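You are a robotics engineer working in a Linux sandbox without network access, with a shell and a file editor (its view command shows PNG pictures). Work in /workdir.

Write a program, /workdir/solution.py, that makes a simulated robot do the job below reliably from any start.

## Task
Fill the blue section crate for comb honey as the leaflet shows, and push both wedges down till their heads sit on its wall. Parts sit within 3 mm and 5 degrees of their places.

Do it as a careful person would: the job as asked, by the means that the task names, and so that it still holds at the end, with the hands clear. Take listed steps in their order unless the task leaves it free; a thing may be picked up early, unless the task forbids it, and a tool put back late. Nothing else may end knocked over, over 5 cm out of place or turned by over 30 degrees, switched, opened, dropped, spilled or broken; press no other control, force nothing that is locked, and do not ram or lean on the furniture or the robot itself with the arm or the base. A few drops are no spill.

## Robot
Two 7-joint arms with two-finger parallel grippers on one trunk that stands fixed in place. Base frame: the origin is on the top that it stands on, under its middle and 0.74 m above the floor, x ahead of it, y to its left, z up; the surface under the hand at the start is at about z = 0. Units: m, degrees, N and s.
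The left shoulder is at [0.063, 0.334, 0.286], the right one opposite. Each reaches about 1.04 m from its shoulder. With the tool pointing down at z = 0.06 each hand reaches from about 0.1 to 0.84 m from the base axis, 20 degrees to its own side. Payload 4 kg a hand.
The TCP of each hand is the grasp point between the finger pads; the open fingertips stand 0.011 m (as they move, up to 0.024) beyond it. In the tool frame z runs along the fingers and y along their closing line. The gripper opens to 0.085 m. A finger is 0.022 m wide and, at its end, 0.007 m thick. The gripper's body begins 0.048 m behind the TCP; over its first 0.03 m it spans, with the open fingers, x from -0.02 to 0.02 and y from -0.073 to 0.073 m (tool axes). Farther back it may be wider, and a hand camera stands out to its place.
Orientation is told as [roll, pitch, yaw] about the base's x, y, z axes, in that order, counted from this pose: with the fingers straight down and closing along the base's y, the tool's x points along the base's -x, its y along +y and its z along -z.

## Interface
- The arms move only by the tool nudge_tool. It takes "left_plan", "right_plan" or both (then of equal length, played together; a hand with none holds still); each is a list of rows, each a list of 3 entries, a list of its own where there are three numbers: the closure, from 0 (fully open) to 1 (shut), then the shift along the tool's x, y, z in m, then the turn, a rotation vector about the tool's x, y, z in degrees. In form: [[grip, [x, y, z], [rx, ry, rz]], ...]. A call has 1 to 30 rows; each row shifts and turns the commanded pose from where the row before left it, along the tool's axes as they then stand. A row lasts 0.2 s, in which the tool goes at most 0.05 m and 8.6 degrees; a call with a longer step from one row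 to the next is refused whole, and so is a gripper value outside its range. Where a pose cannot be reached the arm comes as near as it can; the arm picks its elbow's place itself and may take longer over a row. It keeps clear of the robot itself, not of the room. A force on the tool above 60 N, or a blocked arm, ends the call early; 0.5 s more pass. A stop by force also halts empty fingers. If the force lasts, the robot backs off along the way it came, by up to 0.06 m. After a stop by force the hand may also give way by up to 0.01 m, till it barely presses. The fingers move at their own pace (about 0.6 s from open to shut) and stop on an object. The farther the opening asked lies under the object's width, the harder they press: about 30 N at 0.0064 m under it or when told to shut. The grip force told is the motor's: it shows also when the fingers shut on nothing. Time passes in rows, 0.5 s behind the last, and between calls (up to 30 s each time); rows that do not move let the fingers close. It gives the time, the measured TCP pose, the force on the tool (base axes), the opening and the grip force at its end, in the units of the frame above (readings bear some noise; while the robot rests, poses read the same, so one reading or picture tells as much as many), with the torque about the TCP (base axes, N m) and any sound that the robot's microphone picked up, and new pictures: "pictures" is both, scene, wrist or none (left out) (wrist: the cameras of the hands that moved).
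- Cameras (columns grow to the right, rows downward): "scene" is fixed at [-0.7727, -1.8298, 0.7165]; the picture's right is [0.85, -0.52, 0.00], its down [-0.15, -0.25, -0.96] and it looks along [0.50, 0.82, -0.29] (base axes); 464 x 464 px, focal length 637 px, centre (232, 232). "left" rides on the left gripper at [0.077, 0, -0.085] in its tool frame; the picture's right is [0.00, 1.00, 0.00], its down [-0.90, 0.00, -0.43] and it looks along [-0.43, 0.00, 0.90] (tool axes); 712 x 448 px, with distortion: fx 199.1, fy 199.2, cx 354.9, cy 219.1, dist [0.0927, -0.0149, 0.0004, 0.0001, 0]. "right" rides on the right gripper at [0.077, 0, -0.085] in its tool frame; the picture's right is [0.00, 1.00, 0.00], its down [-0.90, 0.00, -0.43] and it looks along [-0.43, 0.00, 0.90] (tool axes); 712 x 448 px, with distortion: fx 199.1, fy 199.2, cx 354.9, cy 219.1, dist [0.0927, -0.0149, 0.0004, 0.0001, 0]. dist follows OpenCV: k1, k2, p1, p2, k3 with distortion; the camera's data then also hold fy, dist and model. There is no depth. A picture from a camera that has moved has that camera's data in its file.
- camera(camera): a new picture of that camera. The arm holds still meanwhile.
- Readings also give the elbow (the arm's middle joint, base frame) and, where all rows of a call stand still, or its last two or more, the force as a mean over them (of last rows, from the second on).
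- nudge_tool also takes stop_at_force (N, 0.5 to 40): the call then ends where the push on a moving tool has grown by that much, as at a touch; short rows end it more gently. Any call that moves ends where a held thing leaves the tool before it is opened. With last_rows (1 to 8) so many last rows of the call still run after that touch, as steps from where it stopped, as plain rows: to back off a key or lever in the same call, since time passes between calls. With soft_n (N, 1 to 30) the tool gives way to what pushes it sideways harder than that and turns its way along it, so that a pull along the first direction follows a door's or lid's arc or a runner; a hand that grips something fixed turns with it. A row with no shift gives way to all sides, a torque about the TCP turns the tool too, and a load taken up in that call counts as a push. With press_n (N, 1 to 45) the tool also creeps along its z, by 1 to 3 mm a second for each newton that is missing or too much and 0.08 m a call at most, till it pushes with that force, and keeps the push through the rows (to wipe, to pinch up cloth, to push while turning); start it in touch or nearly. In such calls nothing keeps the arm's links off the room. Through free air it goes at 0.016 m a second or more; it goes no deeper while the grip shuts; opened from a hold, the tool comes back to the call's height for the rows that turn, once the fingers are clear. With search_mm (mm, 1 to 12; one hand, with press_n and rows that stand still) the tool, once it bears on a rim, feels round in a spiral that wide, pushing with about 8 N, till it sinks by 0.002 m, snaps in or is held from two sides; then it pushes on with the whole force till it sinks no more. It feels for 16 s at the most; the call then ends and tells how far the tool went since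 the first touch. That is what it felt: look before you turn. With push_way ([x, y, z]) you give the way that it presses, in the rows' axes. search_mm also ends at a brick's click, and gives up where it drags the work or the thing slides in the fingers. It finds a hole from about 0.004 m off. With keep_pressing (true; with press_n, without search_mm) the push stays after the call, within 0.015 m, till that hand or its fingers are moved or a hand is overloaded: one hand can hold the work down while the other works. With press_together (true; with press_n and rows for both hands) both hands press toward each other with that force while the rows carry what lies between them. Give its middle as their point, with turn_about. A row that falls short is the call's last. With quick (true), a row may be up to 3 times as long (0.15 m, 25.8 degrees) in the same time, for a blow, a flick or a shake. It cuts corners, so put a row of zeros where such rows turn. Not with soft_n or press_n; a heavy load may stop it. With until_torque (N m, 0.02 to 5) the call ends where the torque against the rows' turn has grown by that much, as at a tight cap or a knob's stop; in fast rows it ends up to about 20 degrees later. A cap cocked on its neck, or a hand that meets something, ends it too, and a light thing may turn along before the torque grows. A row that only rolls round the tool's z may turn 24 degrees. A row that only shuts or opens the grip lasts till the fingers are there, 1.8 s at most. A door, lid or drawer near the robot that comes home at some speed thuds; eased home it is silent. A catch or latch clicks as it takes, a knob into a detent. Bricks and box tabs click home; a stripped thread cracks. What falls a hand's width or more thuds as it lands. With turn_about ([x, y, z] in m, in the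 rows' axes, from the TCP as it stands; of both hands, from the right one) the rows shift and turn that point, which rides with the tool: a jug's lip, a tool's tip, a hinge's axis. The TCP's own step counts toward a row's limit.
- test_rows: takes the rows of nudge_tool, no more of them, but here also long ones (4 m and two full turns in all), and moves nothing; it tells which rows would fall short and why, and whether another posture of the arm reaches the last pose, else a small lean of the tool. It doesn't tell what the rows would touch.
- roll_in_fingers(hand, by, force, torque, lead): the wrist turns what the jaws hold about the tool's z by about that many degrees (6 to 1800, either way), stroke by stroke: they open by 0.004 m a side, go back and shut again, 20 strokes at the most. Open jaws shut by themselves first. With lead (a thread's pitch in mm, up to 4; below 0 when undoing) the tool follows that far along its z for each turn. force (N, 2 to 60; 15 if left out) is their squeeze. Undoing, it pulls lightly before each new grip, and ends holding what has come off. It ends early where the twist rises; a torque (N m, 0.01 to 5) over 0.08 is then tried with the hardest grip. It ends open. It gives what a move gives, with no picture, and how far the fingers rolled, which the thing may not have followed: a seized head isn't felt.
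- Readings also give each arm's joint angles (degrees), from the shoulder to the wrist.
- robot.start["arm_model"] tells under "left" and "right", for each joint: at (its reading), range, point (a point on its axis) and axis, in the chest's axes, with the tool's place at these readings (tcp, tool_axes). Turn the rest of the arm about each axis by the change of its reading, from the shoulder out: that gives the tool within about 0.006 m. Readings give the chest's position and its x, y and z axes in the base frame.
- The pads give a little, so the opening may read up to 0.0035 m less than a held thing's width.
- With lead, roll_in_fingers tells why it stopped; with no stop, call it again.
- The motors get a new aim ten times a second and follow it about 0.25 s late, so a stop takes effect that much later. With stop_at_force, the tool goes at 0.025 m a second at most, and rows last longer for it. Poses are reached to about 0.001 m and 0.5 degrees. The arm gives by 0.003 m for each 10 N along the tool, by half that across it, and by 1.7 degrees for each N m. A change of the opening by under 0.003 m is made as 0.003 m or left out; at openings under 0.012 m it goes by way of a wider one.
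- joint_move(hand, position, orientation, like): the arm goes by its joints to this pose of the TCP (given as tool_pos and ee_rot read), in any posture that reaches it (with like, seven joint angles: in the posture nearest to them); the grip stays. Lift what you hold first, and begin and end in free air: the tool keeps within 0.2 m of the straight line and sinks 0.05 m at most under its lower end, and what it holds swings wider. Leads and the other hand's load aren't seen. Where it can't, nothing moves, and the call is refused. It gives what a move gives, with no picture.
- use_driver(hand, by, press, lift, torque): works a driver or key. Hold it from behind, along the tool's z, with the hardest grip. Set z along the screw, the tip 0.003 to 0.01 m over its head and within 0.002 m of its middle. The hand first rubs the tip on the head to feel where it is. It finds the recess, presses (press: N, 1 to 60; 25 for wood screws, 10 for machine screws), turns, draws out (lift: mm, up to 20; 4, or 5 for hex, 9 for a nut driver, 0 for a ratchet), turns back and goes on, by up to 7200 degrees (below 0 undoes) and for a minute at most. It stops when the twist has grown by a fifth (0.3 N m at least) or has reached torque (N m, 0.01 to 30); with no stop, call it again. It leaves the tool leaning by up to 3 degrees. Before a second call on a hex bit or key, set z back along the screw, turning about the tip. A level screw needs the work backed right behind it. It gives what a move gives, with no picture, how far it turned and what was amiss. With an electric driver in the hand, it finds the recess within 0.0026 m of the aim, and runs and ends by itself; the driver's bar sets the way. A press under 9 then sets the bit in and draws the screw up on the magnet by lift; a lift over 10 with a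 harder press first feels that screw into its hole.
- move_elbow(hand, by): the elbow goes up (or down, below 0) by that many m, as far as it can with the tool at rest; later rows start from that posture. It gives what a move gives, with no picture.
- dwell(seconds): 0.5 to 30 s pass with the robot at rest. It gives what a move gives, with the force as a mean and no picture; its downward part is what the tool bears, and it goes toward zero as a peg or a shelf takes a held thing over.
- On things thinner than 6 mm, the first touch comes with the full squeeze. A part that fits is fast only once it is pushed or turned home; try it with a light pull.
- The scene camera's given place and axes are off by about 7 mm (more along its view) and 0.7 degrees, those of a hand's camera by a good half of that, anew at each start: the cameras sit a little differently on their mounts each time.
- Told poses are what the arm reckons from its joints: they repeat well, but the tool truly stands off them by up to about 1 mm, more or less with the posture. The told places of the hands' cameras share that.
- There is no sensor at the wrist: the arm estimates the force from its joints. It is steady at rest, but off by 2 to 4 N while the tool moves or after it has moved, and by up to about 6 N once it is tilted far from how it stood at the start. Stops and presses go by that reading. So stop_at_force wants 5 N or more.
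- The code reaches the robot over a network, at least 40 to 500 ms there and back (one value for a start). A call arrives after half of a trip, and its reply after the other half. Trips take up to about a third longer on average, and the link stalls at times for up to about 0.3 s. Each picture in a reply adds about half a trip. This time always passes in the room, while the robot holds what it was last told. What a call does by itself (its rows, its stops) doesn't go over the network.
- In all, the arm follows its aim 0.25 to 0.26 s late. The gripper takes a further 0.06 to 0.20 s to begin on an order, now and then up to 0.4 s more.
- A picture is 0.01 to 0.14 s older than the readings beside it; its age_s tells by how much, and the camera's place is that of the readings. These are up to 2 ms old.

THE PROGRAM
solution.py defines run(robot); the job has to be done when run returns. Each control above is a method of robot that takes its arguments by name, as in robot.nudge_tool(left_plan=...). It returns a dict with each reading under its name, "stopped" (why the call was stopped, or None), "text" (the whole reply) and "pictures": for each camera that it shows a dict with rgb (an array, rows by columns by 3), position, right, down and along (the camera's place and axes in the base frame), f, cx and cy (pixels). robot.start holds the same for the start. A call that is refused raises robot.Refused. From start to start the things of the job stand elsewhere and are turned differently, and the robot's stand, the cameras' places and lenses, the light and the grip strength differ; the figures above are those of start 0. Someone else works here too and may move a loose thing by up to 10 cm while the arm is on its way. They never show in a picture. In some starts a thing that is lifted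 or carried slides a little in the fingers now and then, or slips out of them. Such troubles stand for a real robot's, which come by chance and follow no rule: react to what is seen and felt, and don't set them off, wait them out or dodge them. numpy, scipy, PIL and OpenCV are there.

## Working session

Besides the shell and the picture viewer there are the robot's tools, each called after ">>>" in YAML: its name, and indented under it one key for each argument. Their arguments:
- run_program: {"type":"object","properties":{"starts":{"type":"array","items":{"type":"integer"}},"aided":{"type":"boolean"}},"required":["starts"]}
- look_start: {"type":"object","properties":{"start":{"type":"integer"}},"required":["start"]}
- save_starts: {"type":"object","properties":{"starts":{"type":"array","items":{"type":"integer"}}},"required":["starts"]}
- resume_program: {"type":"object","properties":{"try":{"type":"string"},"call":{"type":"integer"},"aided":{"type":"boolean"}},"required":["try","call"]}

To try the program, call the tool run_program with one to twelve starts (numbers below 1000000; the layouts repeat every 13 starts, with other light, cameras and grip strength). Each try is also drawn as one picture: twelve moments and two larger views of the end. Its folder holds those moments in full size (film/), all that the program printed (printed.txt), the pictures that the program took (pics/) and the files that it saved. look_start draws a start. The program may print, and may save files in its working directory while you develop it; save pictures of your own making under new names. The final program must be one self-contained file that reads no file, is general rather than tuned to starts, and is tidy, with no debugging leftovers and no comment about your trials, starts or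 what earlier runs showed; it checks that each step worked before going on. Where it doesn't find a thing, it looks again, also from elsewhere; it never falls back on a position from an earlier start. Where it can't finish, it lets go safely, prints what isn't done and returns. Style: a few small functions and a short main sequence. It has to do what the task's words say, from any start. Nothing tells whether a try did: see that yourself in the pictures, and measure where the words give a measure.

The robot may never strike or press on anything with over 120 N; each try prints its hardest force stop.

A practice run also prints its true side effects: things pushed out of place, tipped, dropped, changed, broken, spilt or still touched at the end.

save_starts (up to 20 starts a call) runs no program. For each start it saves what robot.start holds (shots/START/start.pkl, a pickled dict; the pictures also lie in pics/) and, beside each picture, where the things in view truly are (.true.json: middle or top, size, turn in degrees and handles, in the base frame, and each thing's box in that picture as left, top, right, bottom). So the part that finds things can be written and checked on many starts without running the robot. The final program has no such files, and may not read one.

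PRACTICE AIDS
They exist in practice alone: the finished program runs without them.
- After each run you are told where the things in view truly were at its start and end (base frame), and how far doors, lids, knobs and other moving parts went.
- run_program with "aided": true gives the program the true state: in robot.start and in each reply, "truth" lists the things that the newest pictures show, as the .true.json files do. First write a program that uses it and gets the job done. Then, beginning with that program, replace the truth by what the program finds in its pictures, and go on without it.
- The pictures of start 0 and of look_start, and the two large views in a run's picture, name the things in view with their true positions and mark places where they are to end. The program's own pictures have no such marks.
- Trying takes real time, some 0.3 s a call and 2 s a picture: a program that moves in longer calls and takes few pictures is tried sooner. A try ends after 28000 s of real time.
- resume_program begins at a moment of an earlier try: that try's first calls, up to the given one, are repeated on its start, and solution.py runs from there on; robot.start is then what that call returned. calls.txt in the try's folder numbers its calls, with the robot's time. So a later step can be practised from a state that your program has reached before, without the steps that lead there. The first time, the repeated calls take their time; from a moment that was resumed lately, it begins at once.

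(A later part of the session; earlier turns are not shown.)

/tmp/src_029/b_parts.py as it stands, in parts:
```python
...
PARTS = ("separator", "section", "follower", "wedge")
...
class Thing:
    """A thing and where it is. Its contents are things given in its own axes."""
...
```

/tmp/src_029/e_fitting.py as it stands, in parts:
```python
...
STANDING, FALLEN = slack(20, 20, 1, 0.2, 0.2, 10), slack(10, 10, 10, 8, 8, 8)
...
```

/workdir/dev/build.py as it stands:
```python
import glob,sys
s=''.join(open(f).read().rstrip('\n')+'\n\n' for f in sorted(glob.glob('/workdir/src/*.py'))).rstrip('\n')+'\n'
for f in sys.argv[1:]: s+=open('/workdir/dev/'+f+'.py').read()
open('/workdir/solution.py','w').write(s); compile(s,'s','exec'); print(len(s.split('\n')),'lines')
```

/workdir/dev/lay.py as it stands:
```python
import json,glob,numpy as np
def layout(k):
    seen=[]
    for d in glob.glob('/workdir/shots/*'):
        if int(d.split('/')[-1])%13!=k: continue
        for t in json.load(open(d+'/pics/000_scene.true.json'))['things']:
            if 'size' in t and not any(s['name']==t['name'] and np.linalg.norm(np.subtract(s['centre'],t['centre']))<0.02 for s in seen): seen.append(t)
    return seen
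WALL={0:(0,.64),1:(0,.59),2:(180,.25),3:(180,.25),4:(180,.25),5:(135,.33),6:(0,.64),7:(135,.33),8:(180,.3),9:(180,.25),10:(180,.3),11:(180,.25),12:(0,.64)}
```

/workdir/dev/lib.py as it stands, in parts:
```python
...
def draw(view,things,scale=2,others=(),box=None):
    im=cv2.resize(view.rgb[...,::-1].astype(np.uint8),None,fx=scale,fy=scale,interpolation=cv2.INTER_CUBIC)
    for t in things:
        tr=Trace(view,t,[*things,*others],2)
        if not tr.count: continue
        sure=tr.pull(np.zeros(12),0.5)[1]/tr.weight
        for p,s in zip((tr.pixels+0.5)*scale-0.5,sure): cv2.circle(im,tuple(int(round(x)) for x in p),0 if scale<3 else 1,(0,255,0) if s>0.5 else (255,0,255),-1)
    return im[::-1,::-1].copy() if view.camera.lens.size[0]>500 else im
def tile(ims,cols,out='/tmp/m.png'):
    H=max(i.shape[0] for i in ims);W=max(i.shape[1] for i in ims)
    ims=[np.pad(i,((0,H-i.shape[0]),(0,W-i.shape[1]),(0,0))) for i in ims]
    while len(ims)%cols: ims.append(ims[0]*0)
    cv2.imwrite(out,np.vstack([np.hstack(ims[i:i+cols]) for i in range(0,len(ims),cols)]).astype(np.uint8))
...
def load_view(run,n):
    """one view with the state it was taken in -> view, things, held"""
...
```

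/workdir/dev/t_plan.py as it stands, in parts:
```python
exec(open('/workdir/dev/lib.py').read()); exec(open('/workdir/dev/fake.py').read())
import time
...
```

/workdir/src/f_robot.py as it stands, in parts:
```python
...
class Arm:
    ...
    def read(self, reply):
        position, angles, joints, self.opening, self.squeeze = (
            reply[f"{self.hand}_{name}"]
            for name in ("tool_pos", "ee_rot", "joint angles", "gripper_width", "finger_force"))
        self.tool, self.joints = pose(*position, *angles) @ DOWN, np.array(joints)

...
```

```bash
cd /workdir; python dev/build.py hooks slips2; cat dev/story.sh
```

```text
1981 lines
for r in "$@"; do echo "== $r"; grep -E 'PLAN|STOP|TROUBLE|SWING|UNSEATED|DROP|FALLEN|SKIP' runs/$r/log.txt | sed -E 's/PLAN (a|the) //; s/section of the //; s/ grasp \[[^]]*\] z/ z/; s/ x \[.*//; s/STOP (left|right) stopped[^:]*: (.{22}).*/STOP(\2)/; s/ +/ /g; s/\[ /[/g; s/ \]/]/g' | uniq -f1 | cut -c1-130; done
```

>>> run_program:
  starts: [604,41,42,43,44,47,48,50]
  aided: true

```text
start 604: the program ran to its end; ended at 1744 s after 868 calls; force stops 0; side effects: none; picture: runs/030_start604/film.png
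truly, at the start (base frame, m): section crate middle [0.267, 0.078, 0.038], turned 112.0 degrees; slotted separator middle [0.261, -0.186, 0.047], turned -105.0 degrees; honey section middle [0.087, 0.209, 0.054], turned 35.0 degrees; honey section middle [0.062, 0.108, 0.054], turned -170.0 degrees; honey section middle [0.191, 0.349, 0.054], turned -53.0 degrees; honey section middle [0.323, 0.332, 0.054], turned -155.0 degrees; follower board middle [0.309, -0.199, 0.078], turned -105.0 degrees; wedge middle [0.105, 0.013, 0.051], turned -96.0 degrees; wedge middle [0.099, -0.057, 0.051], turned -96.0 degrees; section crate leaflet middle [0.52, 0.054, 0.133], turned -89.0 degrees; board rack middle [0.285, -0.193, 0.021], turned -105.0 degrees; wedge rack middle [0.1, -0.022, 0.03], turned -96.0 degrees
truly, at the end (base frame, m): section crate middle [0.271, 0.09, 0.038], turned 112.0 degrees; slotted separator middle [0.261, 0.085, 0.051], turned -68.0 degrees; honey section middle [0.305, 0.045, 0.059], turned -158.0 degrees; honey section middle [0.258, 0.025, 0.059], turned 112.0 degrees; honey section middle [0.216, 0.127, 0.059], turned -68.0 degrees; honey section middle [0.264, 0.146, 0.059], turned -158.0 degrees; follower board middle [0.312, 0.106, 0.073], turned -68.0 degrees; wedge middle [0.301, 0.172, 0.064], turned 113.0 degrees; wedge middle [0.35, 0.052, 0.064], turned 112.0 degrees; yellow fittings box left lid wing middle [0.064, -0.602, 0.002], turned to 0.0 degrees (shut 90.0, open 0.0); yellow fittings box left back ear middle [0.054, -0.702, 0.002], turned to 0.0 degrees (shut 90.0, open 0.0); scrap tray middle [0.125, 0.705, 0.015], turned -90.0 degrees; yellow fittings box lid middle [0.165, -0.605, 0.002], turned to 0.0 degrees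 (shut 90.0, open 0.0); yellow fittings box back wall middle [0.165, -0.701, 0.002], turned to -0.0 degrees (shut 90.0, open 0.0); yellow fittings box lid flap middle [0.165, -0.515, 0.002], turned to 0.0 degrees (shut 90.0, open 0.0); yellow fittings box left side middle [0.054, -0.802, 0.002], turned to 0.0 degrees (shut 90.0, open 0.0)
truly, parts that move: yellow fittings box right lid wing turns from 90 (shut) to 0 (open) degrees: 0 at the start, 0 to 0 on the way, 0 at the end; yellow fittings box lid flap turns from 90 (shut) to 0 (open) degrees: 0 at the start, 0 to 0 on the way, 0 at the end; yellow fittings box lid turns from 90 (shut) to 0 (open) degrees: 0 at the start, 0 to 0 on the way, 0 at the end; yellow fittings box left lid wing turns from 90 (shut) to 0 (open) degrees: 0 at the start, 0 to 0 on the way, 0 at the end; yellow fittings box left back ear turns from 90 (shut) to 0 (open) degrees: 0 at the start, 0 to 0 on the way, 0 at the end; yellow fittings box back wall turns from 90 (shut) to 0 (open) degrees: -0 at the start, -0 to -0 on the way, -0 at the end; yellow fittings box left side turns from 90 (shut) to 0 (open) degrees: 0 at the start, 0 to 0 on the way, 0 at the end; yellow fittings box right back ear turns from 90 (shut) to 0 (open) degrees: 0 at the start, 0 to 0 on the way, 0 at the end
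Trouble: the separator slipped out
Trouble: the section slipped out
Trouble: the section doesn't go in
Trouble: the section slipped out
Trouble: the wedge slipped out
The crate is filled and wedged.

start 41: the program ran to its end; ended at 1470 s after 712 calls; force stops 0; side effects: none; picture: runs/030_start41/film.png
truly, at the start (base frame, m): section crate middle [0.215, 0.462, 0.038], turned 91.0 degrees; slotted separator middle [0.178, 0.804, 0.047], turned 86.0 degrees; honey section middle [0.344, 0.485, 0.054], turned -107.0 degrees; honey section middle [0.35, 0.272, 0.054], turned -47.0 degrees; honey section middle [0.196, 0.231, 0.054], turned 89.0 degrees; honey section middle [0.054, 0.167, 0.054], turned -30.0 degrees; follower board middle [0.128, 0.807, 0.078], turned 86.0 degrees; wedge middle [0.366, 0.649, 0.051], turned 86.0 degrees; wedge middle [0.371, 0.718, 0.051], turned 86.0 degrees; wedge rack middle [0.371, 0.683, 0.03], turned 86.0 degrees; scrap tray middle [0.275, -0.105, 0.015], turned 90.0 degrees
truly, at the end (base frame, m): section crate middle [0.217, 0.461, 0.038], turned 90.0 degrees; slotted separator middle [0.206, 0.46, 0.051], turned 90.0 degrees; honey section middle [0.18, 0.515, 0.059], turned -90.0 degrees; honey section middle [0.232, 0.406, 0.059], turned -90.0 degrees; honey section middle [0.232, 0.516, 0.059], turned -180.0 degrees; honey section middle [0.18, 0.406, 0.059], turned 90.0 degrees; follower board middle [0.261, 0.461, 0.073], turned 90.0 degrees; wedge middle [0.277, 0.396, 0.064], turned 89.0 degrees; wedge middle [0.277, 0.525, 0.064], turned 90.0 degrees; section crate leaflet middle [-0.068, 0.608, 0.133], turned 96.0 degrees; new disc middle [0.205, -0.575, 0.009],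 turned 160.0 degrees; board rack middle [0.152, 0.805, 0.021], turned 86.0 degrees; cracked disc middle [0.335, -0.575, 0.009], turned 50.0 degrees; wedge rack middle [0.371, 0.683, 0.03], turned 86.0 degrees
truly, parts that move: yellow fittings box lid flap turns from 90 (shut) to 0 (open) degrees: 0 at the start, 0 to 0 on the way, 0 at the end; yellow fittings box right lid wing turns from 90 (shut) to 0 (open) degrees: 0 at the start, 0 to 0 on the way, 0 at the end; yellow fittings box lid turns from 90 (shut) to 0 (open) degrees: 0 at the start, 0 to 0 on the way, 0 at the end; yellow fittings box left lid wing turns from 90 (shut) to 0 (open) degrees: 0 at the start, 0 to 0 on the way, 0 at the end
Trouble: the separator slipped out
Trouble: the section slipped out
Trouble: the section slipped out
Trouble: the wedge slipped out
The crate is filled and wedged.

start 42: the program ran to its end; ended at 1667 s after 908 calls; force stops 0; side effects: none; picture: runs/030_start42/film.png
truly, at the start (base frame, m): section crate middle [0.201, -0.294, 0.038], turned 88.0 degrees; slotted separator middle [0.228, -0.003, 0.047], turned 81.0 degrees; honey section middle [0.108, -0.637, 0.054], turned -72.0 degrees; honey section middle [0.293, -0.519, 0.054], turned 173.0 degrees; honey section middle [0.373, -0.312, 0.054], turned 42.0 degrees; honey section middle [0.049, -0.482, 0.054], turned -82.0 degrees; follower board middle [0.178, 0.005, 0.078], turned 81.0 degrees; wedge middle [0.373, -0.078, 0.051], turned 91.0 degrees; wedge middle [0.372, -0.008, 0.051], turned 91.0 degrees; wedge rack middle [0.375, -0.043, 0.03], turned 91.0 degrees; board rack middle [0.203, 0.001, 0.021], turned 81.0 degrees
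truly, at the end (base frame, m): section crate middle [0.185, -0.347, 0.038], turned 69.0 degrees; slotted separator middle [0.175, -0.343, 0.051], turned 69.0 degrees; honey section middle [0.13, -0.384, 0.059], turned -112.0 degrees; honey section middle [0.178, -0.403, 0.059], turned -21.0 degrees; honey section middle [0.218, -0.301, 0.059], turned 68.0 degrees; honey section middle [0.171, -0.282, 0.059], turned 69.0 degrees; follower board middle [0.226, -0.363, 0.073], turned 68.0 degrees; wedge middle [0.264, -0.308, 0.064], turned 68.0 degrees; wedge middle [0.216, -0.43, 0.064], turned 68.0 degrees; fittings box leaflet middle [-0.094, 0.55, 0.133], turned 90.0 degrees; yellow fittings box middle [0.235, 0.602, 0.002], turned 180.0 degrees; yellow fittings box back wall middle [0.235, 0.501, 0.002], turned to -0.0 degrees (shut 90.0, open 0.0); yellow fittings box right lid wing middle [0.135, 0.402, 0.002], turned to 0.0 degrees (shut 90.0, open 0.0); section crate leaflet middle [-0.113, -0.347, 0.133], turned 89.0 degrees; yellow fittings box lid middle [0.235, 0.405, 0.002], turned to 0.0 degrees (shut 90.0, open 0.0); yellow fittings box left side middle [0.346, 0.602, 0.002], turned to 0.0 degrees (shut 90.0, open 0.0)
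truly, parts that move: yellow fittings box left back ear turns from 90 (shut) to 0 (open) degrees: 0 at the start, 0 to 0 on the way, 0 at the end; yellow fittings box left side turns from 90 (shut) to 0 (open) degrees: 0 at the start, 0 to 0 on the way, 0 at the end; yellow fittings box left lid wing turns from 90 (shut) to 0 (open) degrees: 0 at the start, 0 to 0 on the way, 0 at the end; yellow fittings box back wall turns from 90 (shut) to 0 (open) degrees: -0 at the start, -0 to -0 on the way, -0 at the end; yellow fittings box right side turns from 90 (shut) to 0 (open) degrees: 0 at the start, 0 to 0 on the way, 0 at the end; yellow fittings box right lid wing turns from 90 (shut) to 0 (open) degrees: 0 at the start, 0 to 0 on the way, 0 at the end; yellow fittings box lid turns from 90 (shut) to 0 (open) degrees: 0 at the start, 0 to 0 on the way, 0 at the end; yellow fittings box right front ear turns from 90 (shut) to 0 (open) degrees: -0 at the start, -0 to -0 on the way, -0 at the end
Trouble: the section slipped out
Trouble: the section slipped out
Trouble: the follower slipped out
Trouble: the crate isn't where it was
Trouble: the wedge slipped out
The crate is filled and wedged.

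start 43: the program ran to its end; ended at 1258 s after 573 calls; force stops 0; side effects: none; picture: runs/030_start43/film.png
truly, at the start (base frame, m): section crate middle [0.207, -0.338, 0.038], turned 93.0 degrees; slotted separator middle [0.18, -0.062, 0.047], turned 71.0 degrees; honey section middle [0.372, -0.55, 0.054], turned 75.0 degrees; honey section middle [0.362, -0.285, 0.054], turned -43.0 degrees; honey section middle [0.21, -0.562, 0.054], turned 3.0 degrees; honey section middle [0.067, -0.468, 0.054], turned 73.0 degrees; follower board middle [0.132, -0.046, 0.078], turned 71.0 degrees; wedge middle [0.319, -0.106, 0.051], turned 58.0 degrees; wedge middle [0.355, -0.046, 0.051], turned 58.0 degrees; wedge rack middle [0.339, -0.077, 0.03], turned 58.0 degrees
truly, at the end (base frame, m): section crate middle [0.208, -0.338, 0.038], turned 93.0 degrees; slotted separator middle [0.198, -0.338, 0.051], turned 93.0 degrees; honey section middle [0.372, -0.55, 0.054], turned 75.0 degrees; honey section middle [0.362, -0.285, 0.054], turned -43.0 degrees; honey section middle [0.169, -0.285, 0.059], turned 93.0 degrees; honey section middle [0.174, -0.397, 0.112], turned 93.0 degrees; follower board middle [0.132, -0.046, 0.078], turned 71.0 degrees; wedge middle [0.319, -0.106, 0.051], turned 58.0 degrees; wedge middle [0.355, -0.046, 0.051], turned 58.0 degrees; fittings box leaflet middle [-0.094, 0.55, 0.133], turned 90.0 degrees; yellow fittings box right front ear middle [0.124, 0.704, 0.002], turned to -0.0 degrees (shut 90.0, open 0.0); yellow fittings box middle [0.235, 0.602, 0.002], turned 180.0 degrees; yellow fittings box front wall middle [0.235, 0.702, 0.002], turned to -0.0 degrees (shut 90.0, open 0.0); yellow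 fittings box back wall middle [0.235, 0.501, 0.002], turned to -0.0 degrees (shut 90.0, open 0.0); yellow fittings box right lid wing middle [0.135, 0.402, 0.002], turned to 0.0 degrees (shut 90.0, open 0.0); section crate leaflet middle [-0.109, -0.33, 0.133], turned 88.0 degrees
truly, parts that move: yellow fittings box left back ear turns from 90 (shut) to 0 (open) degrees: 0 at the start, 0 to 0 on the way, 0 at the end; yellow fittings box left side turns from 90 (shut) to 0 (open) degrees: 0 at the start, 0 to 0 on the way, 0 at the end; yellow fittings box left lid wing turns from 90 (shut) to 0 (open) degrees: 0 at the start, 0 to 0 on the way, 0 at the end; yellow fittings box left front ear turns from 90 (shut) to 0 (open) degrees: -0 at the start, -0 to -0 on the way, -0 at the end; yellow fittings box back wall turns from 90 (shut) to 0 (open) degrees: -0 at the start, -0 to -0 on the way, -0 at the end; yellow fittings box right side turns from 90 (shut) to 0 (open) degrees: 0 at the start, 0 to 0 on the way, 0 at the end; yellow fittings box right front ear turns from 90 (shut) to 0 (open) degrees: -0 at the start, -0 to -0 on the way, -0 at the end; yellow fittings box front wall turns from 90 (shut) to 0 (open) degrees: -0 at the start, -0 to -0 on the way, -0 at the end
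Trouble: the separator slipped out
Trouble: the section slipped out
Trouble: can't find the section
Trouble: can't find the section
Trouble: can't find the section
Not done: a section of the back row, a section of the front row, a section of the front row, the follower, a wedge, a wedge

start 44: the program ran to its end; ended at 2098 s after 973 calls; force stops 0; side effects: none; picture: runs/030_start44/film.png
truly, at the start (base frame, m): section crate middle [0.587, 0.178, 0.038], turned 44.0 degrees; slotted separator middle [0.628, 0.498, 0.047], turned 59.0 degrees; honey section middle [0.418, -0.05, 0.054], turned 71.0 degrees; honey section middle [0.351, 0.063, 0.054], turned -137.0 degrees; honey section middle [0.385, 0.25, 0.054], turned 70.0 degrees; honey section middle [0.508, 0.347, 0.054], turned 131.0 degrees; follower board middle [0.585, 0.523, 0.078], turned 59.0 degrees; wedge middle [0.635, 0.372, 0.051], turned 30.0 degrees; wedge middle [0.696, 0.408, 0.051], turned 30.0 degrees; section crate leaflet middle [0.332, 0.579, 0.133], turned 47.0 degrees; board rack middle [0.606, 0.51, 0.021], turned 59.0 degrees; wedge rack middle [0.667, 0.388, 0.03], turned 30.0 degrees
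truly, at the end (base frame, m): section crate middle [0.636, 0.148, 0.038], turned 49.0 degrees; slotted separator middle [0.627, 0.156, 0.051], turned 49.0 degrees; honey section middle [0.683, 0.18, 0.059], turned 49.0 degrees; honey section middle [0.571, 0.132, 0.059], turned -131.0 degrees; honey section middle [0.643, 0.213, 0.059], turned 49.0 degrees; honey section middle [0.613, 0.08, 0.111], turned 49.0 degrees; follower board middle [0.585, 0.523, 0.078], turned 59.0 degrees; wedge middle [0.635, 0.372, 0.051], turned 30.0 degrees; wedge middle [0.696, 0.408, 0.051], turned 30.0 degrees; section crate leaflet middle [0.332, 0.579, 0.133], turned 47.0 degrees; cracked disc middle [-0.17, -0.573, 0.009], turned 5.0 degrees
truly, parts that move: yellow fittings box lid flap turns from 90 (shut) to 0 (open) degrees: 0 at the start, 0 to 0 on the way, 0 at the end; yellow fittings box lid turns from 90 (shut) to 0 (open) degrees: 0 at the start, 0 to 0 on the way, 0 at the end
Trouble: the section slipped out
Trouble: the section slipped out
Trouble: the section doesn't go in
Trouble: the section doesn't go in
Trouble: the crate isn't where it was
Trouble: the left arm stopped short: None
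Trouble: can't find the crate and the section
Trouble: can't find the crate and the section
Trouble: can't find the crate and the section
Not done: a section of the front row, a section of the front row, the follower, a wedge, a wedge

start 47: the program ran to its end; ended at 2279 s after 1291 calls; force stops 0; side effects: none; picture: runs/030_start47/film.png
truly, at the start (base frame, m): section crate middle [0.167, 0.547, 0.038], turned 86.0 degrees; slotted separator middle [0.137, 0.801, 0.047], turned 90.0 degrees; honey section middle [0.326, 0.46, 0.054], turned -67.0 degrees; honey section middle [0.255, 0.283, 0.054], turned 81.0 degrees; honey section middle [0.013, 0.204, 0.054], turned 90.0 degrees; honey section middle [0.009, 0.49, 0.054], turned 91.0 degrees; follower board middle [0.087, 0.801, 0.078], turned 90.0 degrees; wedge middle [0.339, 0.685, 0.051], turned 90.0 degrees; wedge middle [0.34, 0.755, 0.051], turned 90.0 degrees; scrap tray middle [0.225, -0.055, 0.015], turned 90.0 degrees; wedge rack middle [0.341, 0.72, 0.03], turned 90.0 degrees
truly, at the end (base frame, m): section crate middle [0.128, 0.522, 0.038], turned 76.0 degrees; slotted separator middle [0.117, 0.526, 0.051], turned 76.0 degrees; honey section middle [0.155, 0.572, 0.059], turned -104.0 degrees; honey section middle [0.128, 0.465, 0.059], turned 76.0 degrees; honey section middle [0.105, 0.584, 0.059], turned -104.0 degrees; honey section middle [0.078, 0.478, 0.059], turned 76.0 degrees; follower board middle [0.17, 0.511, 0.073], turned 76.0 degrees; wedge middle [0.169, 0.445, 0.064], turned 76.0 degrees; wedge middle [0.2, 0.571, 0.064], turned 76.0 degrees; section crate leaflet middle [-0.159, 0.593, 0.133], turned 88.0 degrees; new disc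 middle [0.155, -0.525, 0.009], turned 160.0 degrees; board rack middle [0.112, 0.801, 0.021], turned 90.0 degrees; cracked disc middle [0.285, -0.525, 0.009], turned 50.0 degrees; wedge rack middle [0.341, 0.72, 0.03], turned 90.0 degrees
truly, parts that move: yellow fittings box lid flap turns from 90 (shut) to 0 (open) degrees: 0 at the start, 0 to 0 on the way, 0 at the end; yellow fittings box lid turns from 90 (shut) to 0 (open) degrees: 0 at the start, 0 to 0 on the way, 0 at the end
Trouble: the section slipped out
Trouble: the section slipped out
Trouble: the section doesn't go in
Trouble: the section doesn't go in
Trouble: the section doesn't go in
Trouble: the follower slipped out
Trouble: the crate isn't where it was
Trouble: the wedge slipped out
The crate is filled and wedged.

start 48: the program ran to its end; ended at 1788 s after 890 calls; force stops 0; side effects: none; picture: runs/030_start48/film.png
truly, at the start (base frame, m): section crate middle [0.248, -0.282, 0.038], turned -173.0 degrees; slotted separator middle [0.168, -0.041, 0.047], turned 87.0 degrees; honey section middle [0.363, -0.463, 0.054], turned 96.0 degrees; honey section middle [0.069, -0.461, 0.054], turned 45.0 degrees; honey section middle [0.269, -0.461, 0.054], turned 69.0 degrees; honey section middle [0.083, -0.575, 0.054], turned 160.0 degrees; follower board middle [0.118, -0.038, 0.078], turned 87.0 degrees; wedge middle [0.282, -0.138, 0.051], turned 100.0 degrees; wedge middle [0.27, -0.069, 0.051], turned 100.0 degrees; wedge rack middle [0.278, -0.104, 0.03], turned 100.0 degrees
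truly, at the end (base frame, m): section crate middle [0.249, -0.284, 0.038], turned -176.0 degrees; slotted separator middle [0.249, -0.295, 0.051], turned 4.0 degrees; honey section middle [0.303, -0.265, 0.059], turned -176.0 degrees; honey section middle [0.195, -0.272, 0.059], turned 4.0 degrees; honey section middle [0.197, -0.325, 0.059], turned -176.0 degrees; honey section middle [0.307, -0.317, 0.059], turned -176.0 degrees; follower board middle [0.246, -0.24, 0.073], turned -176.0 degrees; wedge middle [0.181, -0.229, 0.064], turned -176.0 degrees; wedge middle [0.31, -0.22, 0.064], turned -176.0 degrees; section crate leaflet middle [-0.115, -0.384, 0.133], turned 85.0 degrees; yellow fittings box lid middle [0.235, 0.405, 0.002], turned to 0.0 degrees (shut 90.0, open 0.0)
truly, parts that move: yellow fittings box left back ear turns from 90 (shut) to 0 (open) degrees: 0 at the start, 0 to 0 on the way, 0 at the end; yellow fittings box left side turns from 90 (shut) to 0 (open) degrees: 0 at the start, 0 to 0 on the way, 0 at the end; yellow fittings box left lid wing turns from 90 (shut) to 0 (open) degrees: 0 at the start, 0 to 0 on the way, 0 at the end; yellow fittings box back wall turns from 90 (shut) to 0 (open) degrees: -0 at the start, -0 to -0 on the way, -0 at the end; yellow fittings box lid turns from 90 (shut) to 0 (open) degrees: 0 at the start, 0 to 0 on the way, 0 at the end; yellow fittings box right side turns from 90 (shut) to 0 (open) degrees: 0 at the start, 0 to 0 on the way, 0 at the end; yellow fittings box right front ear turns from 90 (shut) to 0 (open) degrees: -0 at the start, -0 to -0 on the way, -0 at the end; yellow fittings box right back ear turns from 90 (shut) to 0 (open) degrees: 0 at the start, 0 to 0 on the way, 0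 at the end
Trouble: the separator slipped out
Trouble: the section slipped out
Trouble: the section slipped out
Trouble: the wedge slipped out
Trouble: the wedge doesn't go in
The crate is filled and wedged.

start 50: the program ran to its end; ended at 2802 s after 1344 calls; force stops 0; side effects: none; picture: runs/030_start50/film.png
truly, at the start (base frame, m): section crate middle [0.223, 0.246, 0.038], turned 87.0 degrees; slotted separator middle [0.238, 0.569, 0.047], turned 105.0 degrees; honey section middle [0.396, 0.171, 0.054], turned 99.0 degrees; honey section middle [0.229, 0.026, 0.054], turned 105.0 degrees; honey section middle [0.389, 0.331, 0.054], turned 22.0 degrees; honey section middle [0.077, 0.192, 0.054], turned -54.0 degrees; follower board middle [0.19, 0.556, 0.078], turned 105.0 degrees; wedge middle [0.344, 0.434, 0.051], turned 89.0 degrees; wedge middle [0.345, 0.504, 0.051], turned 89.0 degrees; wedge rack middle [0.347, 0.469, 0.03], turned 89.0 degrees; board rack middle [0.214, 0.563, 0.021], turned 105.0 degrees; scrap tray middle [0.275, -0.305, 0.015], turned 90.0 degrees
truly, at the end (base frame, m): section crate middle [0.19, 0.264, 0.038], turned 96.0 degrees; slotted separator middle [0.179, 0.262, 0.051], turned -84.0 degrees; honey section middle [0.233, 0.213, 0.059], turned 96.0 degrees; honey section middle [0.159, 0.207, 0.059], turned 96.0 degrees; honey section middle [0.147, 0.315, 0.059], turned 96.0 degrees; honey section middle [0.212, 0.322, 0.059], turned -84.0 degrees; follower board middle [0.452, 0.246, 0.005], turned 89.0 degrees; wedge middle [0.344, 0.434, 0.051], turned 89.0 degrees; wedge middle [0.345, 0.504, 0.051], turned 89.0 degrees; board rack middle [0.213, 0.562, 0.021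], turned 105.0 degrees; new disc middle [0.205, -0.775, 0.009], turned 160.0 degrees
truly, parts that move: yellow fittings box lid turns from 90 (shut) to 0 (open) degrees: 0 at the start, 0 to 0 on the way, 0 at the end; yellow fittings box lid flap turns from 90 (shut) to 0 (open) degrees: 0 at the start, 0 to 0 on the way, 0 at the end
Trouble: the section slipped out
Trouble: the section slipped out
Trouble: the follower slipped out
Trouble: the crate isn't where it was
Trouble: the crate isn't where it was
Trouble: the crate isn't where it was
Trouble: the crate isn't where it was
Trouble: the crate isn't where it was
Trouble: the crate isn't where it was
Trouble: the crate isn't where it was
Trouble: the crate isn't where it was
Trouble: the crate isn't where it was
Trouble: can't find the follower
Trouble: can't find the follower
Not done: the follower, a wedge, a wedge
```

```bash
cd /workdir; cat > dev/story2.sh <<'E'
for r in "$@"; do echo "== $r"; grep -E 'PLAN a?.*stop|STOP|TROUBLE|UNSEATED|DROP |FALLEN|COUNTED|near crate|did not' runs/$r/log.txt | sed -E 's/PLAN (a|the) //; s/section of the //; s/ grasp \[[^]]*\] z/ z/; s/ x \[.*//; s/STOP (left|right) stopped[^:]*: (.{22}).*/STOP(\2)/; s/ +/ /g; s/\[ /[/g; s/ \]/]/g' | uniq -f1 | cut -c1-110; done
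E
bash dev/story2.sh 030_start604 030_start41 030_start42 030_start43 030_start44 | grep -v FALLEN
```

```text
== 030_start604
[136] DROP 0 separator 1.0 10.4 109.5 0.2 0.4 -0.1
[141] TROUBLE the separator slipped out
[278] near crate separator -0.3 11.2 13.6 0.0 -0.2 0.0
[278] COUNTED IN the separator -0.3 0.2 0.1 0.0 -0.2 0.0
[340] DROP 1 section -50.6 40.3 126.6 0.9 0.1 -179.8
[345] TROUBLE the section slipped out
[474] near crate section 13.2 -92.8 94.5 28.6 -103.9 -122.5
[474] stop [-0.373 -0.086 0.054] w3 right effort 12.2 part [0.349 0.124 0.094] z [0.766 -0.643 -0.]
[724] STOP(the force on the tool )
[788] TROUBLE the section doesn't go in
[1030] DROP 3 section -51.4 -31.6 125.3 0.4 -12.6 179.3
[1034] TROUBLE the section slipped out
[1158] near crate section 23.0 -21.4 4.8 0.3 -0.1 -179.4
[1158] COUNTED IN a front row -31.5 -6.4 -0.2 -0.0 -0.2 0.6
[1385] DROP 6 wedge 64.7 -64.4 119.7 -0.3 -0.1 0.0
[1390] TROUBLE the wedge slipped out
[1516] near crate wedge 65.2 -64.4 73.9 0.1 -0.3 -0.7
[1697] STOP(the force on the tool )
== 030_start41
[83] near crate section 21.8 -129.9 0.2 -0.3 -0.1 -18.1
[129] DROP 0 separator -0.2 10.4 109.3 0.2 -0.1 0.2
[135] TROUBLE the separator slipped out
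[241] near crate section 21.7 -129.7 -0.1 -0.1 0.0 -18.1
[241] near crate separator -0.4 11.0 13.8 -0.0 -0.0 0.1
[241] COUNTED IN the separator -0.4 -0.0 0.3 -0.0 -0.0 0.1
[422] DROP 2 section 58.4 39.8 124.8 0.0 -0.3 0.3
[429] TROUBLE the section slipped out
[535] near crate section 55.7 -51.8 69.1 1.5 -77.9 -161.8
[535] stop [0.052 -0.131 -0.] w3 left effort 7.7 part [0.267 0.518 0.069] z [-0. -0.766 -0.643]
[778] DROP 3 section -50.9 -31.4 125.7 8.1 -0.1 0.3
[783] TROUBLE the section slipped out
[891] near crate section 40.4 -28.0 5.1 0.1 -0.0 -3.4
[1292] DROP 7 wedge 64.3 -55.3 79.9 1.7 0.0 -0.4
[1299] TROUBLE the wedge slipped out
[1407] near crate wedge 64.7 -58.3 22.1 0.5 0.1 -0.1
[1407] COUNTED IN a wedge -0.3 1.2 -0.9 0.5 0.1 -0.1
== 030_start42
[191] DROP 1 section -50.8 40.6 125.0 0.2 0.1 0.2
[195] TROUBLE the section slipped out
[514] DROP 3 section 51.2 -30.9 124.9 8.4 0.0 -0.0
[518] TROUBLE the section slipped out
[594] near crate section 44.9 -35.1 4.8 0.1 -0.1 0.5
[656] stop [-0.436 0.068 -0.002] w3 right effort 11.1 part [0.188 -0.482 0.024] z [-0. -0.643 -0.766]
[876] DROP 5 follower -3.0 -66.0 130.2 0.0 0.2 0.1
[880] TROUBLE the follower slipped out
[989] near crate follower -1.0 -81.4 4.7 -0.9 -127.1 126.9
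[1036] TROUBLE the crate isn't where it was
[1060] STOP(the held thing left th)
[1060] TROUBLE the right arm stopped short: stopped (right hand): the held thing left the tool; the commanded 
[1066] STOP(the force on the tool )
[1066] TROUBLE the follower slipped out
[1171] stop [-0.354 0.013 0.003] w56 right effort 5.0 part [0.442 -0.305 0.006] z [0. -0.985 0.174]
[1422] DROP 7 wedge 64.4 -63.1 119.8 0.5 0.2 -0.4
[1425] TROUBLE the wedge slipped out
[1535] near crate wedge 64.8 -64.3 74.4 0.3 -0.1 0.6
== 030_start43
[121] DROP 0 separator 0.3 10.1 80.6 -0.3 -0.2 0.3
[125] TROUBLE the separator slipped out
[240] near crate separator -0.0 10.5 13.8 -0.2 -0.0 -0.2
[240] COUNTED IN the separator -0.0 -0.5 0.3 -0.2 -0.0 -0.2
[397] DROP 2 section -58.4 39.4 82.4 -0.3 0.1 -0.3
[401] TROUBLE the section slipped out
[681] TROUBLE can't find the section
[961] TROUBLE can't find the section
[1245] TROUBLE can't find the section
== 030_start44
[193] DROP 1 section 51.3 41.5 125.2 0.9 -0.2 -0.1
[198] TROUBLE the section slipped out
[267] near crate section 52.9 -30.3 4.5 -0.3 -0.3 0.1
[451] DROP 3 section 51.8 -24.1 70.6 7.8 0.2 0.1
[456] TROUBLE the section slipped out
[546] near crate section 49.3 -27.5 5.0 -0.2 -0.1 0.1
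[615] STOP(the force on the tool )
[638] TROUBLE the section doesn't go in
[750] near crate section 49.8 -27.1 4.4 0.0 -0.1 -0.1
[825] STOP(the force on the tool )
[848] TROUBLE the section doesn't go in
[964] near crate section 54.0 38.4 4.8 0.2 0.0 -0.1
[1037] TROUBLE the crate isn't where it was
[1160] near crate section 49.7 38.7 3.8 0.7 0.1 -0.1
[1248] TROUBLE the left arm stopped short: None
[1251] STOP(the force on the tool )
[1255] TROUBLE the left arm stopped short: None
[1542] TROUBLE can't find the crate and the section
```

```bash
cd /workdir; bash dev/story2.sh 030_start47 030_start48 030_start50 | grep -v FALLEN; grep -E "PLAN|TROUBLE|SEATED|misfit" runs/030_start44/log.txt | awk -F'[][]' '$2>540 && $2<1260' | sed -E 's/ grasp.*//' | cut -c1-120
```

```text
== 030_start47
[196] DROP 1 section 51.2 40.7 124.9 0.3 0.1 -180.0
[200] TROUBLE the section slipped out
[271] near crate section 48.3 -14.6 4.4 0.1 -0.1 0.3
[455] DROP 3 section -51.8 -24.6 71.3 7.7 0.4 -0.1
[459] TROUBLE the section slipped out
[554] near crate section -50.1 -27.4 4.9 -0.0 0.1 -0.4
[625] STOP(the force on the tool )
[646] TROUBLE the section doesn't go in
[773] near crate section -54.9 -26.0 4.9 0.1 -0.0 -0.3
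[839] STOP(the force on the tool )
[859] TROUBLE the section doesn't go in
[990] near crate section -55.9 -26.3 5.3 0.1 0.1 -0.4
[1057] STOP(the force on the tool )
[1077] TROUBLE the section doesn't go in
[1201] near crate section -55.6 -26.0 5.0 0.0 0.1 -0.3
[1287] stop [-0.171 -0.081 -0.] w3 left effort 27.1 part [0.189 0.49 0.006] z [0.174 0.985 0.]
[1509] DROP 5 follower 2.2 -67.1 128.7 0.4 0.1 0.2
[1513] TROUBLE the follower slipped out
[1652] TROUBLE the crate isn't where it was
[1672] STOP(the held thing left th)
[1672] TROUBLE the follower slipped out
[1772] stop [0.033 0.066 0.118] w56 left effort 5.6 part [0.383 0.533 0.006] z [-0. 1. 0.]
[2054] DROP 7 wedge 64.7 -63.3 120.4 0.0 -0.0 -0.2
[2058] TROUBLE the wedge slipped out
[2151] near crate wedge 49.8 -92.7 2.2 -12.4 14.4 -2.7
[2259] STOP(the force on the tool )
== 030_start48
[76] near crate wedge -50.5 -138.3 9.8 -0.0 -0.2 -86.3
[122] DROP 0 separator 0.3 11.3 110.6 0.2 0.2 -179.9
[127] TROUBLE the separator slipped out
[256] near crate wedge -50.4 -138.2 9.9 0.0 -0.1 -86.7
[256] near crate separator 1.1 10.6 14.2 -0.1 0.1 0.1
[256] COUNTED IN the separator 1.1 -0.4 0.7 -0.1 0.1 0.1
[331] DROP 1 section -51.3 36.5 68.1 -0.1 -0.3 -0.3
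[336] TROUBLE the section slipped out
[411] near crate wedge -50.2 -137.6 9.8 -0.1 -0.1 -86.7
[411] near crate section -33.5 37.2 4.2 -0.0 -0.0 179.5
[411] COUNTED IN a back row 21.0 0.2 -0.8 0.0 -0.0 -0.5
[573] stop [0.132 0.387 -0.] w3 right effort 13.7 part [0.069 -0.461 -0.] z [0. 0.5 -0.866]
[711] DROP 4 section 50.1 -31.9 126.3 7.9 0.1 -0.3
[716] TROUBLE the section slipped out
[841] near crate wedge -48.3 -136.7 9.7 0.0 -0.1 -85.9
[841] near crate section 54.4 -39.5 68.7 -10.1 -51.6 -170.1
[841] stop [-0.066 0.331 -0.] w48 right effort 6.2 part [0.19 -0.246 0.069] z [-0.5 0. -0.866]
[1208] DROP 7 wedge -65.6 -63.6 122.6 -0.5 0.3 -0.1
[1213] TROUBLE the wedge slipped out
[1337] stop [-0.047 -0.035 0.123] w24 right effort 5.2 part [0.38 -0.167 0.01] z [-0. 0.94 0.342]
[1513] TROUBLE the wedge doesn't go in
[1638] near crate wedge -45.5 -42.2 121.9 -89.7 3.1 -3.0
== 030_start50
[201] DROP 1 section 51.5 36.5 69.0 0.2 -0.1 -0.2
[205] TROUBLE the section slipped out
[275] near crate section 37.9 36.9 4.3 -0.0 -0.1 0.5
[275] COUNTED IN a back row -16.6 -0.1 -0.7 -0.0 -0.1 0.5
[396] DROP 3 section 51.5 -24.3 71.0 7.8 -0.1 0.4
[400] TROUBLE the section slipped out
[516] near crate section 39.6 -21.1 4.6 -0.1 -0.2 1.6
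[516] COUNTED IN a front row -14.9 -6.1 -0.4 -0.1 -0.2 1.6
[632] DROP 5 follower 1.4 -47.1 85.9 -0.1 -2.7 0.3
[636] TROUBLE the follower slipped out
[749] near crate follower 3.1 -49.8 53.5 -0.3 -8.7 -0.1
[788] TROUBLE the crate isn't where it was
[810] STOP(the force on the tool )
[928] near crate follower 2.9 -41.4 112.2 -1.0 -43.2 4.0
[968] TROUBLE the crate isn't where it was
[988] STOP(the force on the tool )
[1105] near crate follower 33.7 -74.5 5.5 -3.9 -125.6 125.5
[1151] TROUBLE the crate isn't where it was
[1183] TROUBLE the follower slipped out
[1367] TROUBLE the crate isn't where it was
[1406] TROUBLE the left arm stopped short: None
[1575] TROUBLE the crate isn't where it was
[1608] TROUBLE the left arm stopped short: None
[1779] TROUBLE the crate isn't where it was
[1811] TROUBLE the left arm stopped short: None
[1981] TROUBLE the crate isn't where it was
[2000] TROUBLE the follower slipped out
[2153] TROUBLE the crate isn't where it was
[2186] TROUBLE the left arm stopped short: None
[2357] TROUBLE the crate isn't where it was
[2388] TROUBLE the left arm stopped short: None
[2596] TROUBLE can't find the follower
[2787] TROUBLE can't find the follower
[546] PLAN a section of the front row [-0.054 -0.015  0.005] w48 left effort 2.6 part [ 0.508  0.348 -0.001]
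[609]   misfit 1.3: 1.1 0.1 0.3 -0.1 0.0 -0.0
[612]   misfit 0.7: -0.1 -0.5 -0.3 -0.1 0.0 0.0
[616]   misfit 30.8: 3.3 -1.0 29.3 -0.2 -1.3 -0.0
[619]   misfit 3.9: 3.2 0.8 0.6 -0.2 -1.6 -0.1
[622]   misfit 0.7: 0.2 0.4 0.0 0.2 -0.1 0.2
[626]   misfit 30.2: 0.5 0.2 29.9 -0.0 -0.3 0.1
[630]   misfit 2.3: 0.8 1.4 1.0 0.1 -0.5 0.2
[632]   misfit 1.3: 1.1 0.0 0.3 0.1 -0.5 0.1
[636]   misfit 30.4: 2.1 0.2 29.1 0.0 -1.3 -0.1
[638] TROUBLE the section doesn't go in
[750] PLAN a section of the front row [-0.054 -0.015  0.005] w48 left effort 2.6 part [0.507 0.346 0.   ]
[811]   misfit 34.4: 2.8 26.7 -17.8 0.3 -0.6 2.9
[818]   misfit 33.8: 3.4 28.4 -6.0 -0.6 -0.5 -3.5
[822]   misfit 3.3: 0.1 2.8 0.6 0.0 -0.1 -0.5
[826]   misfit 37.8: 2.2 3.2 36.3 0.7 -1.1 -0.5
[830]   misfit 8.7: 2.9 3.7 -5.3 1.1 -1.7 0.1
[833]   misfit 1.6: 0.9 -0.8 -0.5 -0.4 -0.3 -0.0
[836]   misfit 36.4: 2.5 0.8 35.0 0.4 -1.3 0.1
[839]   misfit 7.3: 2.9 1.3 -5.0 0.4 -1.6 0.1
[842]   misfit 1.2: 0.3 -0.4 -0.2 0.2 0.1 -0.2
[846]   misfit 34.9: 1.2 1.5 33.9 0.7 -0.7 -0.1
[848] TROUBLE the section doesn't go in
[964] PLAN a section of the front row [-0.054 -0.015  0.005] w48 left effort 3.8 part [ 0.507  0.347 -0.   ]
[1029]   misfit 9.8: -4.4 -2.0 -5.3 -0.4 3.2 -0.1
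[1032]   misfit 0.6: -0.1 0.2 -0.4 0.0 0.1 -0.2
[1037] TROUBLE the crate isn't where it was
[1160] PLAN a section of the front row [-0.054 -0.015  0.005] w48 left effort 4.0 part [ 0.506  0.345 -0.   ]
[1224]   misfit 2.3: -1.0 -1.2 0.0 -0.2 0.6 -0.6
[1227]   misfit 1.3: 0.1 0.3 -0.3 -0.3 -0.3 -0.1
[1231]   misfit 41.8: 24.3 -1.5 18.2 -1.3 -18.7 -0.5
[1238]   misfit 42.3: 24.6 -0.5 17.4 -0.8 -20.1 -2.3
[1243]   misfit 42.0: 26.0 5.5 16.4 -0.5 -19.7 -2.0
[1248] TROUBLE the left arm stopped short: None
[1249] TROUBLE the left arm stopped short: None
[1255] TROUBLE the left arm stopped short: None
```

```bash
cd /workdir; show(){ awk -F'[][]' -v a=$2 -v b=$3 '$2>=a && $2<=b' runs/$1/log.txt | grep -v "TEXT" | sed -E 's/ real .*//; s/ +/ /g' | awk '/ v[0-9]+\+? /{split($0,a," "); k=a[2] a[3]; if(k==p){n++; if(n>0)next} else n=0; p=k} {print}' | cut -c1-175; }; show 030_start42 989 1036; echo; show 030_start47 1600 1652; echo; show 030_start50 749 790
```

```text
[989] travel right [-90. -1. -0. 102. -0. 80. -0.] off [17. -1. 17. 1. 0. -0. -0.]
[989] FALLEN follower v156 [ 0.356 -0.299 0.006] up [ 0. -1. 0.002] low 0.0007
[989] near crate follower -1.0 -81.4 4.7 -0.9 -127.1 126.9
[989] stock: crate [ 0.207 -0.291 0.001] 88 | wedge rack [ 0.374 -0.043 0.001] 91 | wedge [ 0.372 -0.078 0.011] 92 | wedge [ 0.371 -0.008 0.011] 91 | board rack [0.202 0.001 0
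[989] PLAN the follower [ 0. -0.044 0.005] w56 right effort 14.1 part [ 0.289 -0.295 0.006] grasp [-0. -0.017 0.123] z [ 0. 0.766 -0.643] x [-0. 0.643 0.766]
[996] grip 67.0 -> 67.1 0.0N
[1001] travel right [ 2. 47. 0. 83. -3. 90. -4.] off [-0. -0. -0. 0. 0. -0. -0.]
[1002] v157 fol 0.82 moved -0.2 0.0 0.1 -0.1 0.0 0.0
[1006] feel True off -0.9 0.2 -1.0 -0.0 -0.2 -0.1 F [-4.4 -0.8 1.8]
[1007] v158 fol 0.80 moved 0.2 -0.1 -0.1 -0.1 -0.0 0.0
[1009] feel True off 0.2 -0.2 0.4 0.1 0.4 -0.2 F [-4.6 -1.4 2.2]
[1010] grip 48.0 -> 53.4 25.4N
[1013] feel True off -0.8 -0.2 -0.3 0.0 0.1 -0.0 F [-3.7 -0.2 -2. ]
[1025] travel right [-18. 35. -34. 96. 3. 102. 158.] off [-1. 1. -2. -1. 1. 0. -1.]
[1026] grip 85.0 -> 85.0 0.1N
[1036] travel left [ 82. 14. 0. 118. 32. 16. -153.] off [ 1. -0. 1. -0. -1. 0. 1.]
[1036] v159+ cra 0.13 moved -0.2 -1.2 -0.0 0.0 -0.0 0.6
[1036] TROUBLE the crate isn't where it was

[1600] travel left [ -0. 1. 0. 111. 0. 68. 0.] off [-10. 1. -10. -1. 0. 0. -0.]
[1606] travel left [-90. -1. -0. 102. -0. 80. 0.] off [13. -0. 13. 0. 0. -0. 0.]
[1606] FALLEN follower v271 [0.318 0.528 0.006] up [-0. -1. -0.005] low 0.0005
[1606] stock: crate [0.168 0.543 0. ] 84 | wedge rack [0.342 0.719 0. ] 89 | wedge [0.34 0.684 0.01 ] 90 | wedge [0.34 0.754 0.01 ] 90 | board rack [0.113 0.8 0. ] 90 | follow
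[1606] PLAN the follower [ 0. -0.044 0.005] w56 left effort 13.3 part [0.251 0.536 0.006] grasp [-0. -0.017 0.123] z [ 0. 0.766 -0.643] x [-0. 0.643 0.766]
[1613] grip 67.0 -> 67.2 0.1N
[1617] travel left [-18. 46. 0. 85. 16. 86. 18.] off [ 0. 0. 0. 0. -0. -0. 0.]
[1618] v272 fol 0.80 moved 0.4 0.3 0.1 -0.2 -0.1 -0.1
[1622] feel True off 0.8 0.1 0.6 0.1 -0.2 -0.1 F [ 2.2 -1.2 1.9]
[1623] v273 fol 0.79 moved -0.1 0.2 -0.2 -0.1 0.0 -0.1
[1625] feel True off 0.2 0.0 0.1 -0.1 0.2 0.1 F [ 0.8 -1.2 0.5]
[1626] grip 48.0 -> 53.7 18.7N
[1630] feel True off -0.3 0.0 1.2 0.1 0.2 0.1 F [ 1.3 -2.3 -0.2]
[1641] travel left [ -23. 31. -0. 98. 22. 97. -157.] off [ 2. -0. 3. 0. -1. -1. 1.]
[1642] grip 85.0 -> 85.2 0.2N
[1651] travel right [ 57. 39. -0. 101. -128. 45. -56.] off [-1. 0. -2. 0. -0. -1. 1.]
[1652] v274+ cra 0.23 moved -1.6 0.3 1.6 0.1 -0.0 -0.7
[1652] TROUBLE the crate isn't where it was

[749] travel right [-90. -1. -0. 102. -0. 80. -0.] off [14. -0. 14. 0. 0. 0. -0.]
[749] FALLEN follower v122 [0.272 0.237 0.121] up [ 0.149 -0.004 0.989] low 0.0383
[749] near crate follower 3.1 -49.8 53.5 -0.3 -8.7 -0.1
[749] stock: crate [0.223 0.246 0.001] 87 | wedge rack [0.347 0.469 0.001] 89 | wedge [0.344 0.434 0.01 ] 90 | wedge [0.345 0.504 0.011] 91 | board rack [0.213 0.563 0.001] 10
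[749] PLAN the follower [ 0. -0.044 0.005] w10 right effort 1.3 part [0.273 0.247 0.054] grasp [0. 0. 0.135] z [ 0. 0. -1.] x [ 1. -0. 0.]
[758] grip 21.0 -> 21.1 0.0N
[766] travel right [68. 34. -0. 62. -3. 76. 20.] off [-0. 0. -0. 0. 0. -0. 0.]
[767] v123 fol 0.62 moved -0.2 -0.5 -0.0 0.0 -0.0 0.0
[772] feel True off 0.3 -0.1 -0.3 0.0 0.1 0.1 F [-1.2 0.8 -1. ]
[773] v124 fol 0.64 moved 0.3 0.4 0.4 -0.1 -0.1 -0.1
[775] feel True off 0.2 -0.5 0.2 -0.0 -0.4 -0.1 F [-1.8 2.3 -1.7]
[776] grip 2.0 -> 10.0 27.9N
[779] feel True off -0.0 0.2 -0.6 0.1 0.1 0.1 F [-1. 1.2 -6.4]
[783] travel right [68. 47. 0. 43. -0. 90. 19.] off [ 0. -0. 1. 0. -1. -0. 0.]
[784] grip 85.0 -> 85.1 0.0N
[787] travel left [-27. 40. 0. 84. -40. 100. 51.] off [-1. 0. -1. -0. 0. -0. -1.]
[788] v125+ cra 0.12 moved -0.0 -0.6 2.3 0.0 -0.0 1.0
[788] TROUBLE the crate isn't where it was
[790] feel True off -0.2 0.5 0.5 0.0 -0.1 0.0 F [ 0.3 0.5 -5.3]
```

```bash
cd /workdir; cat > dev/vs.py <<'E'
# vs.py run:view ... : draws the model over hook views
exec(open('/workdir/dev/lib.py').read())
ims=[]
for a in sys.argv[1:]:
    run,n=a.split(':'); v,th,_=load_view(run,int(n)); arms=v.d['arms']
    th=[t for t in th if t.kind in ('crate',*PARTS)]+[Thing(x['load'][0],x['tool']@x['load'][1]) for x in arms.values() if x['load']]
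    im=draw(v,th,1)[:, 126:586].copy(); cv2.putText(im,a[4:],(4,16),0,0.55,(0,255,255),2); ims.append(im)
tile(ims,3)
E
OMP_NUM_THREADS=1 python dev/vs.py 030_start42:158 030_start42:159 030_start42:160 030_start47:273 030_start47:274 030_start47:275 030_start50:123 030_start50:125 030_start50:126
```

```text
(no output)
```

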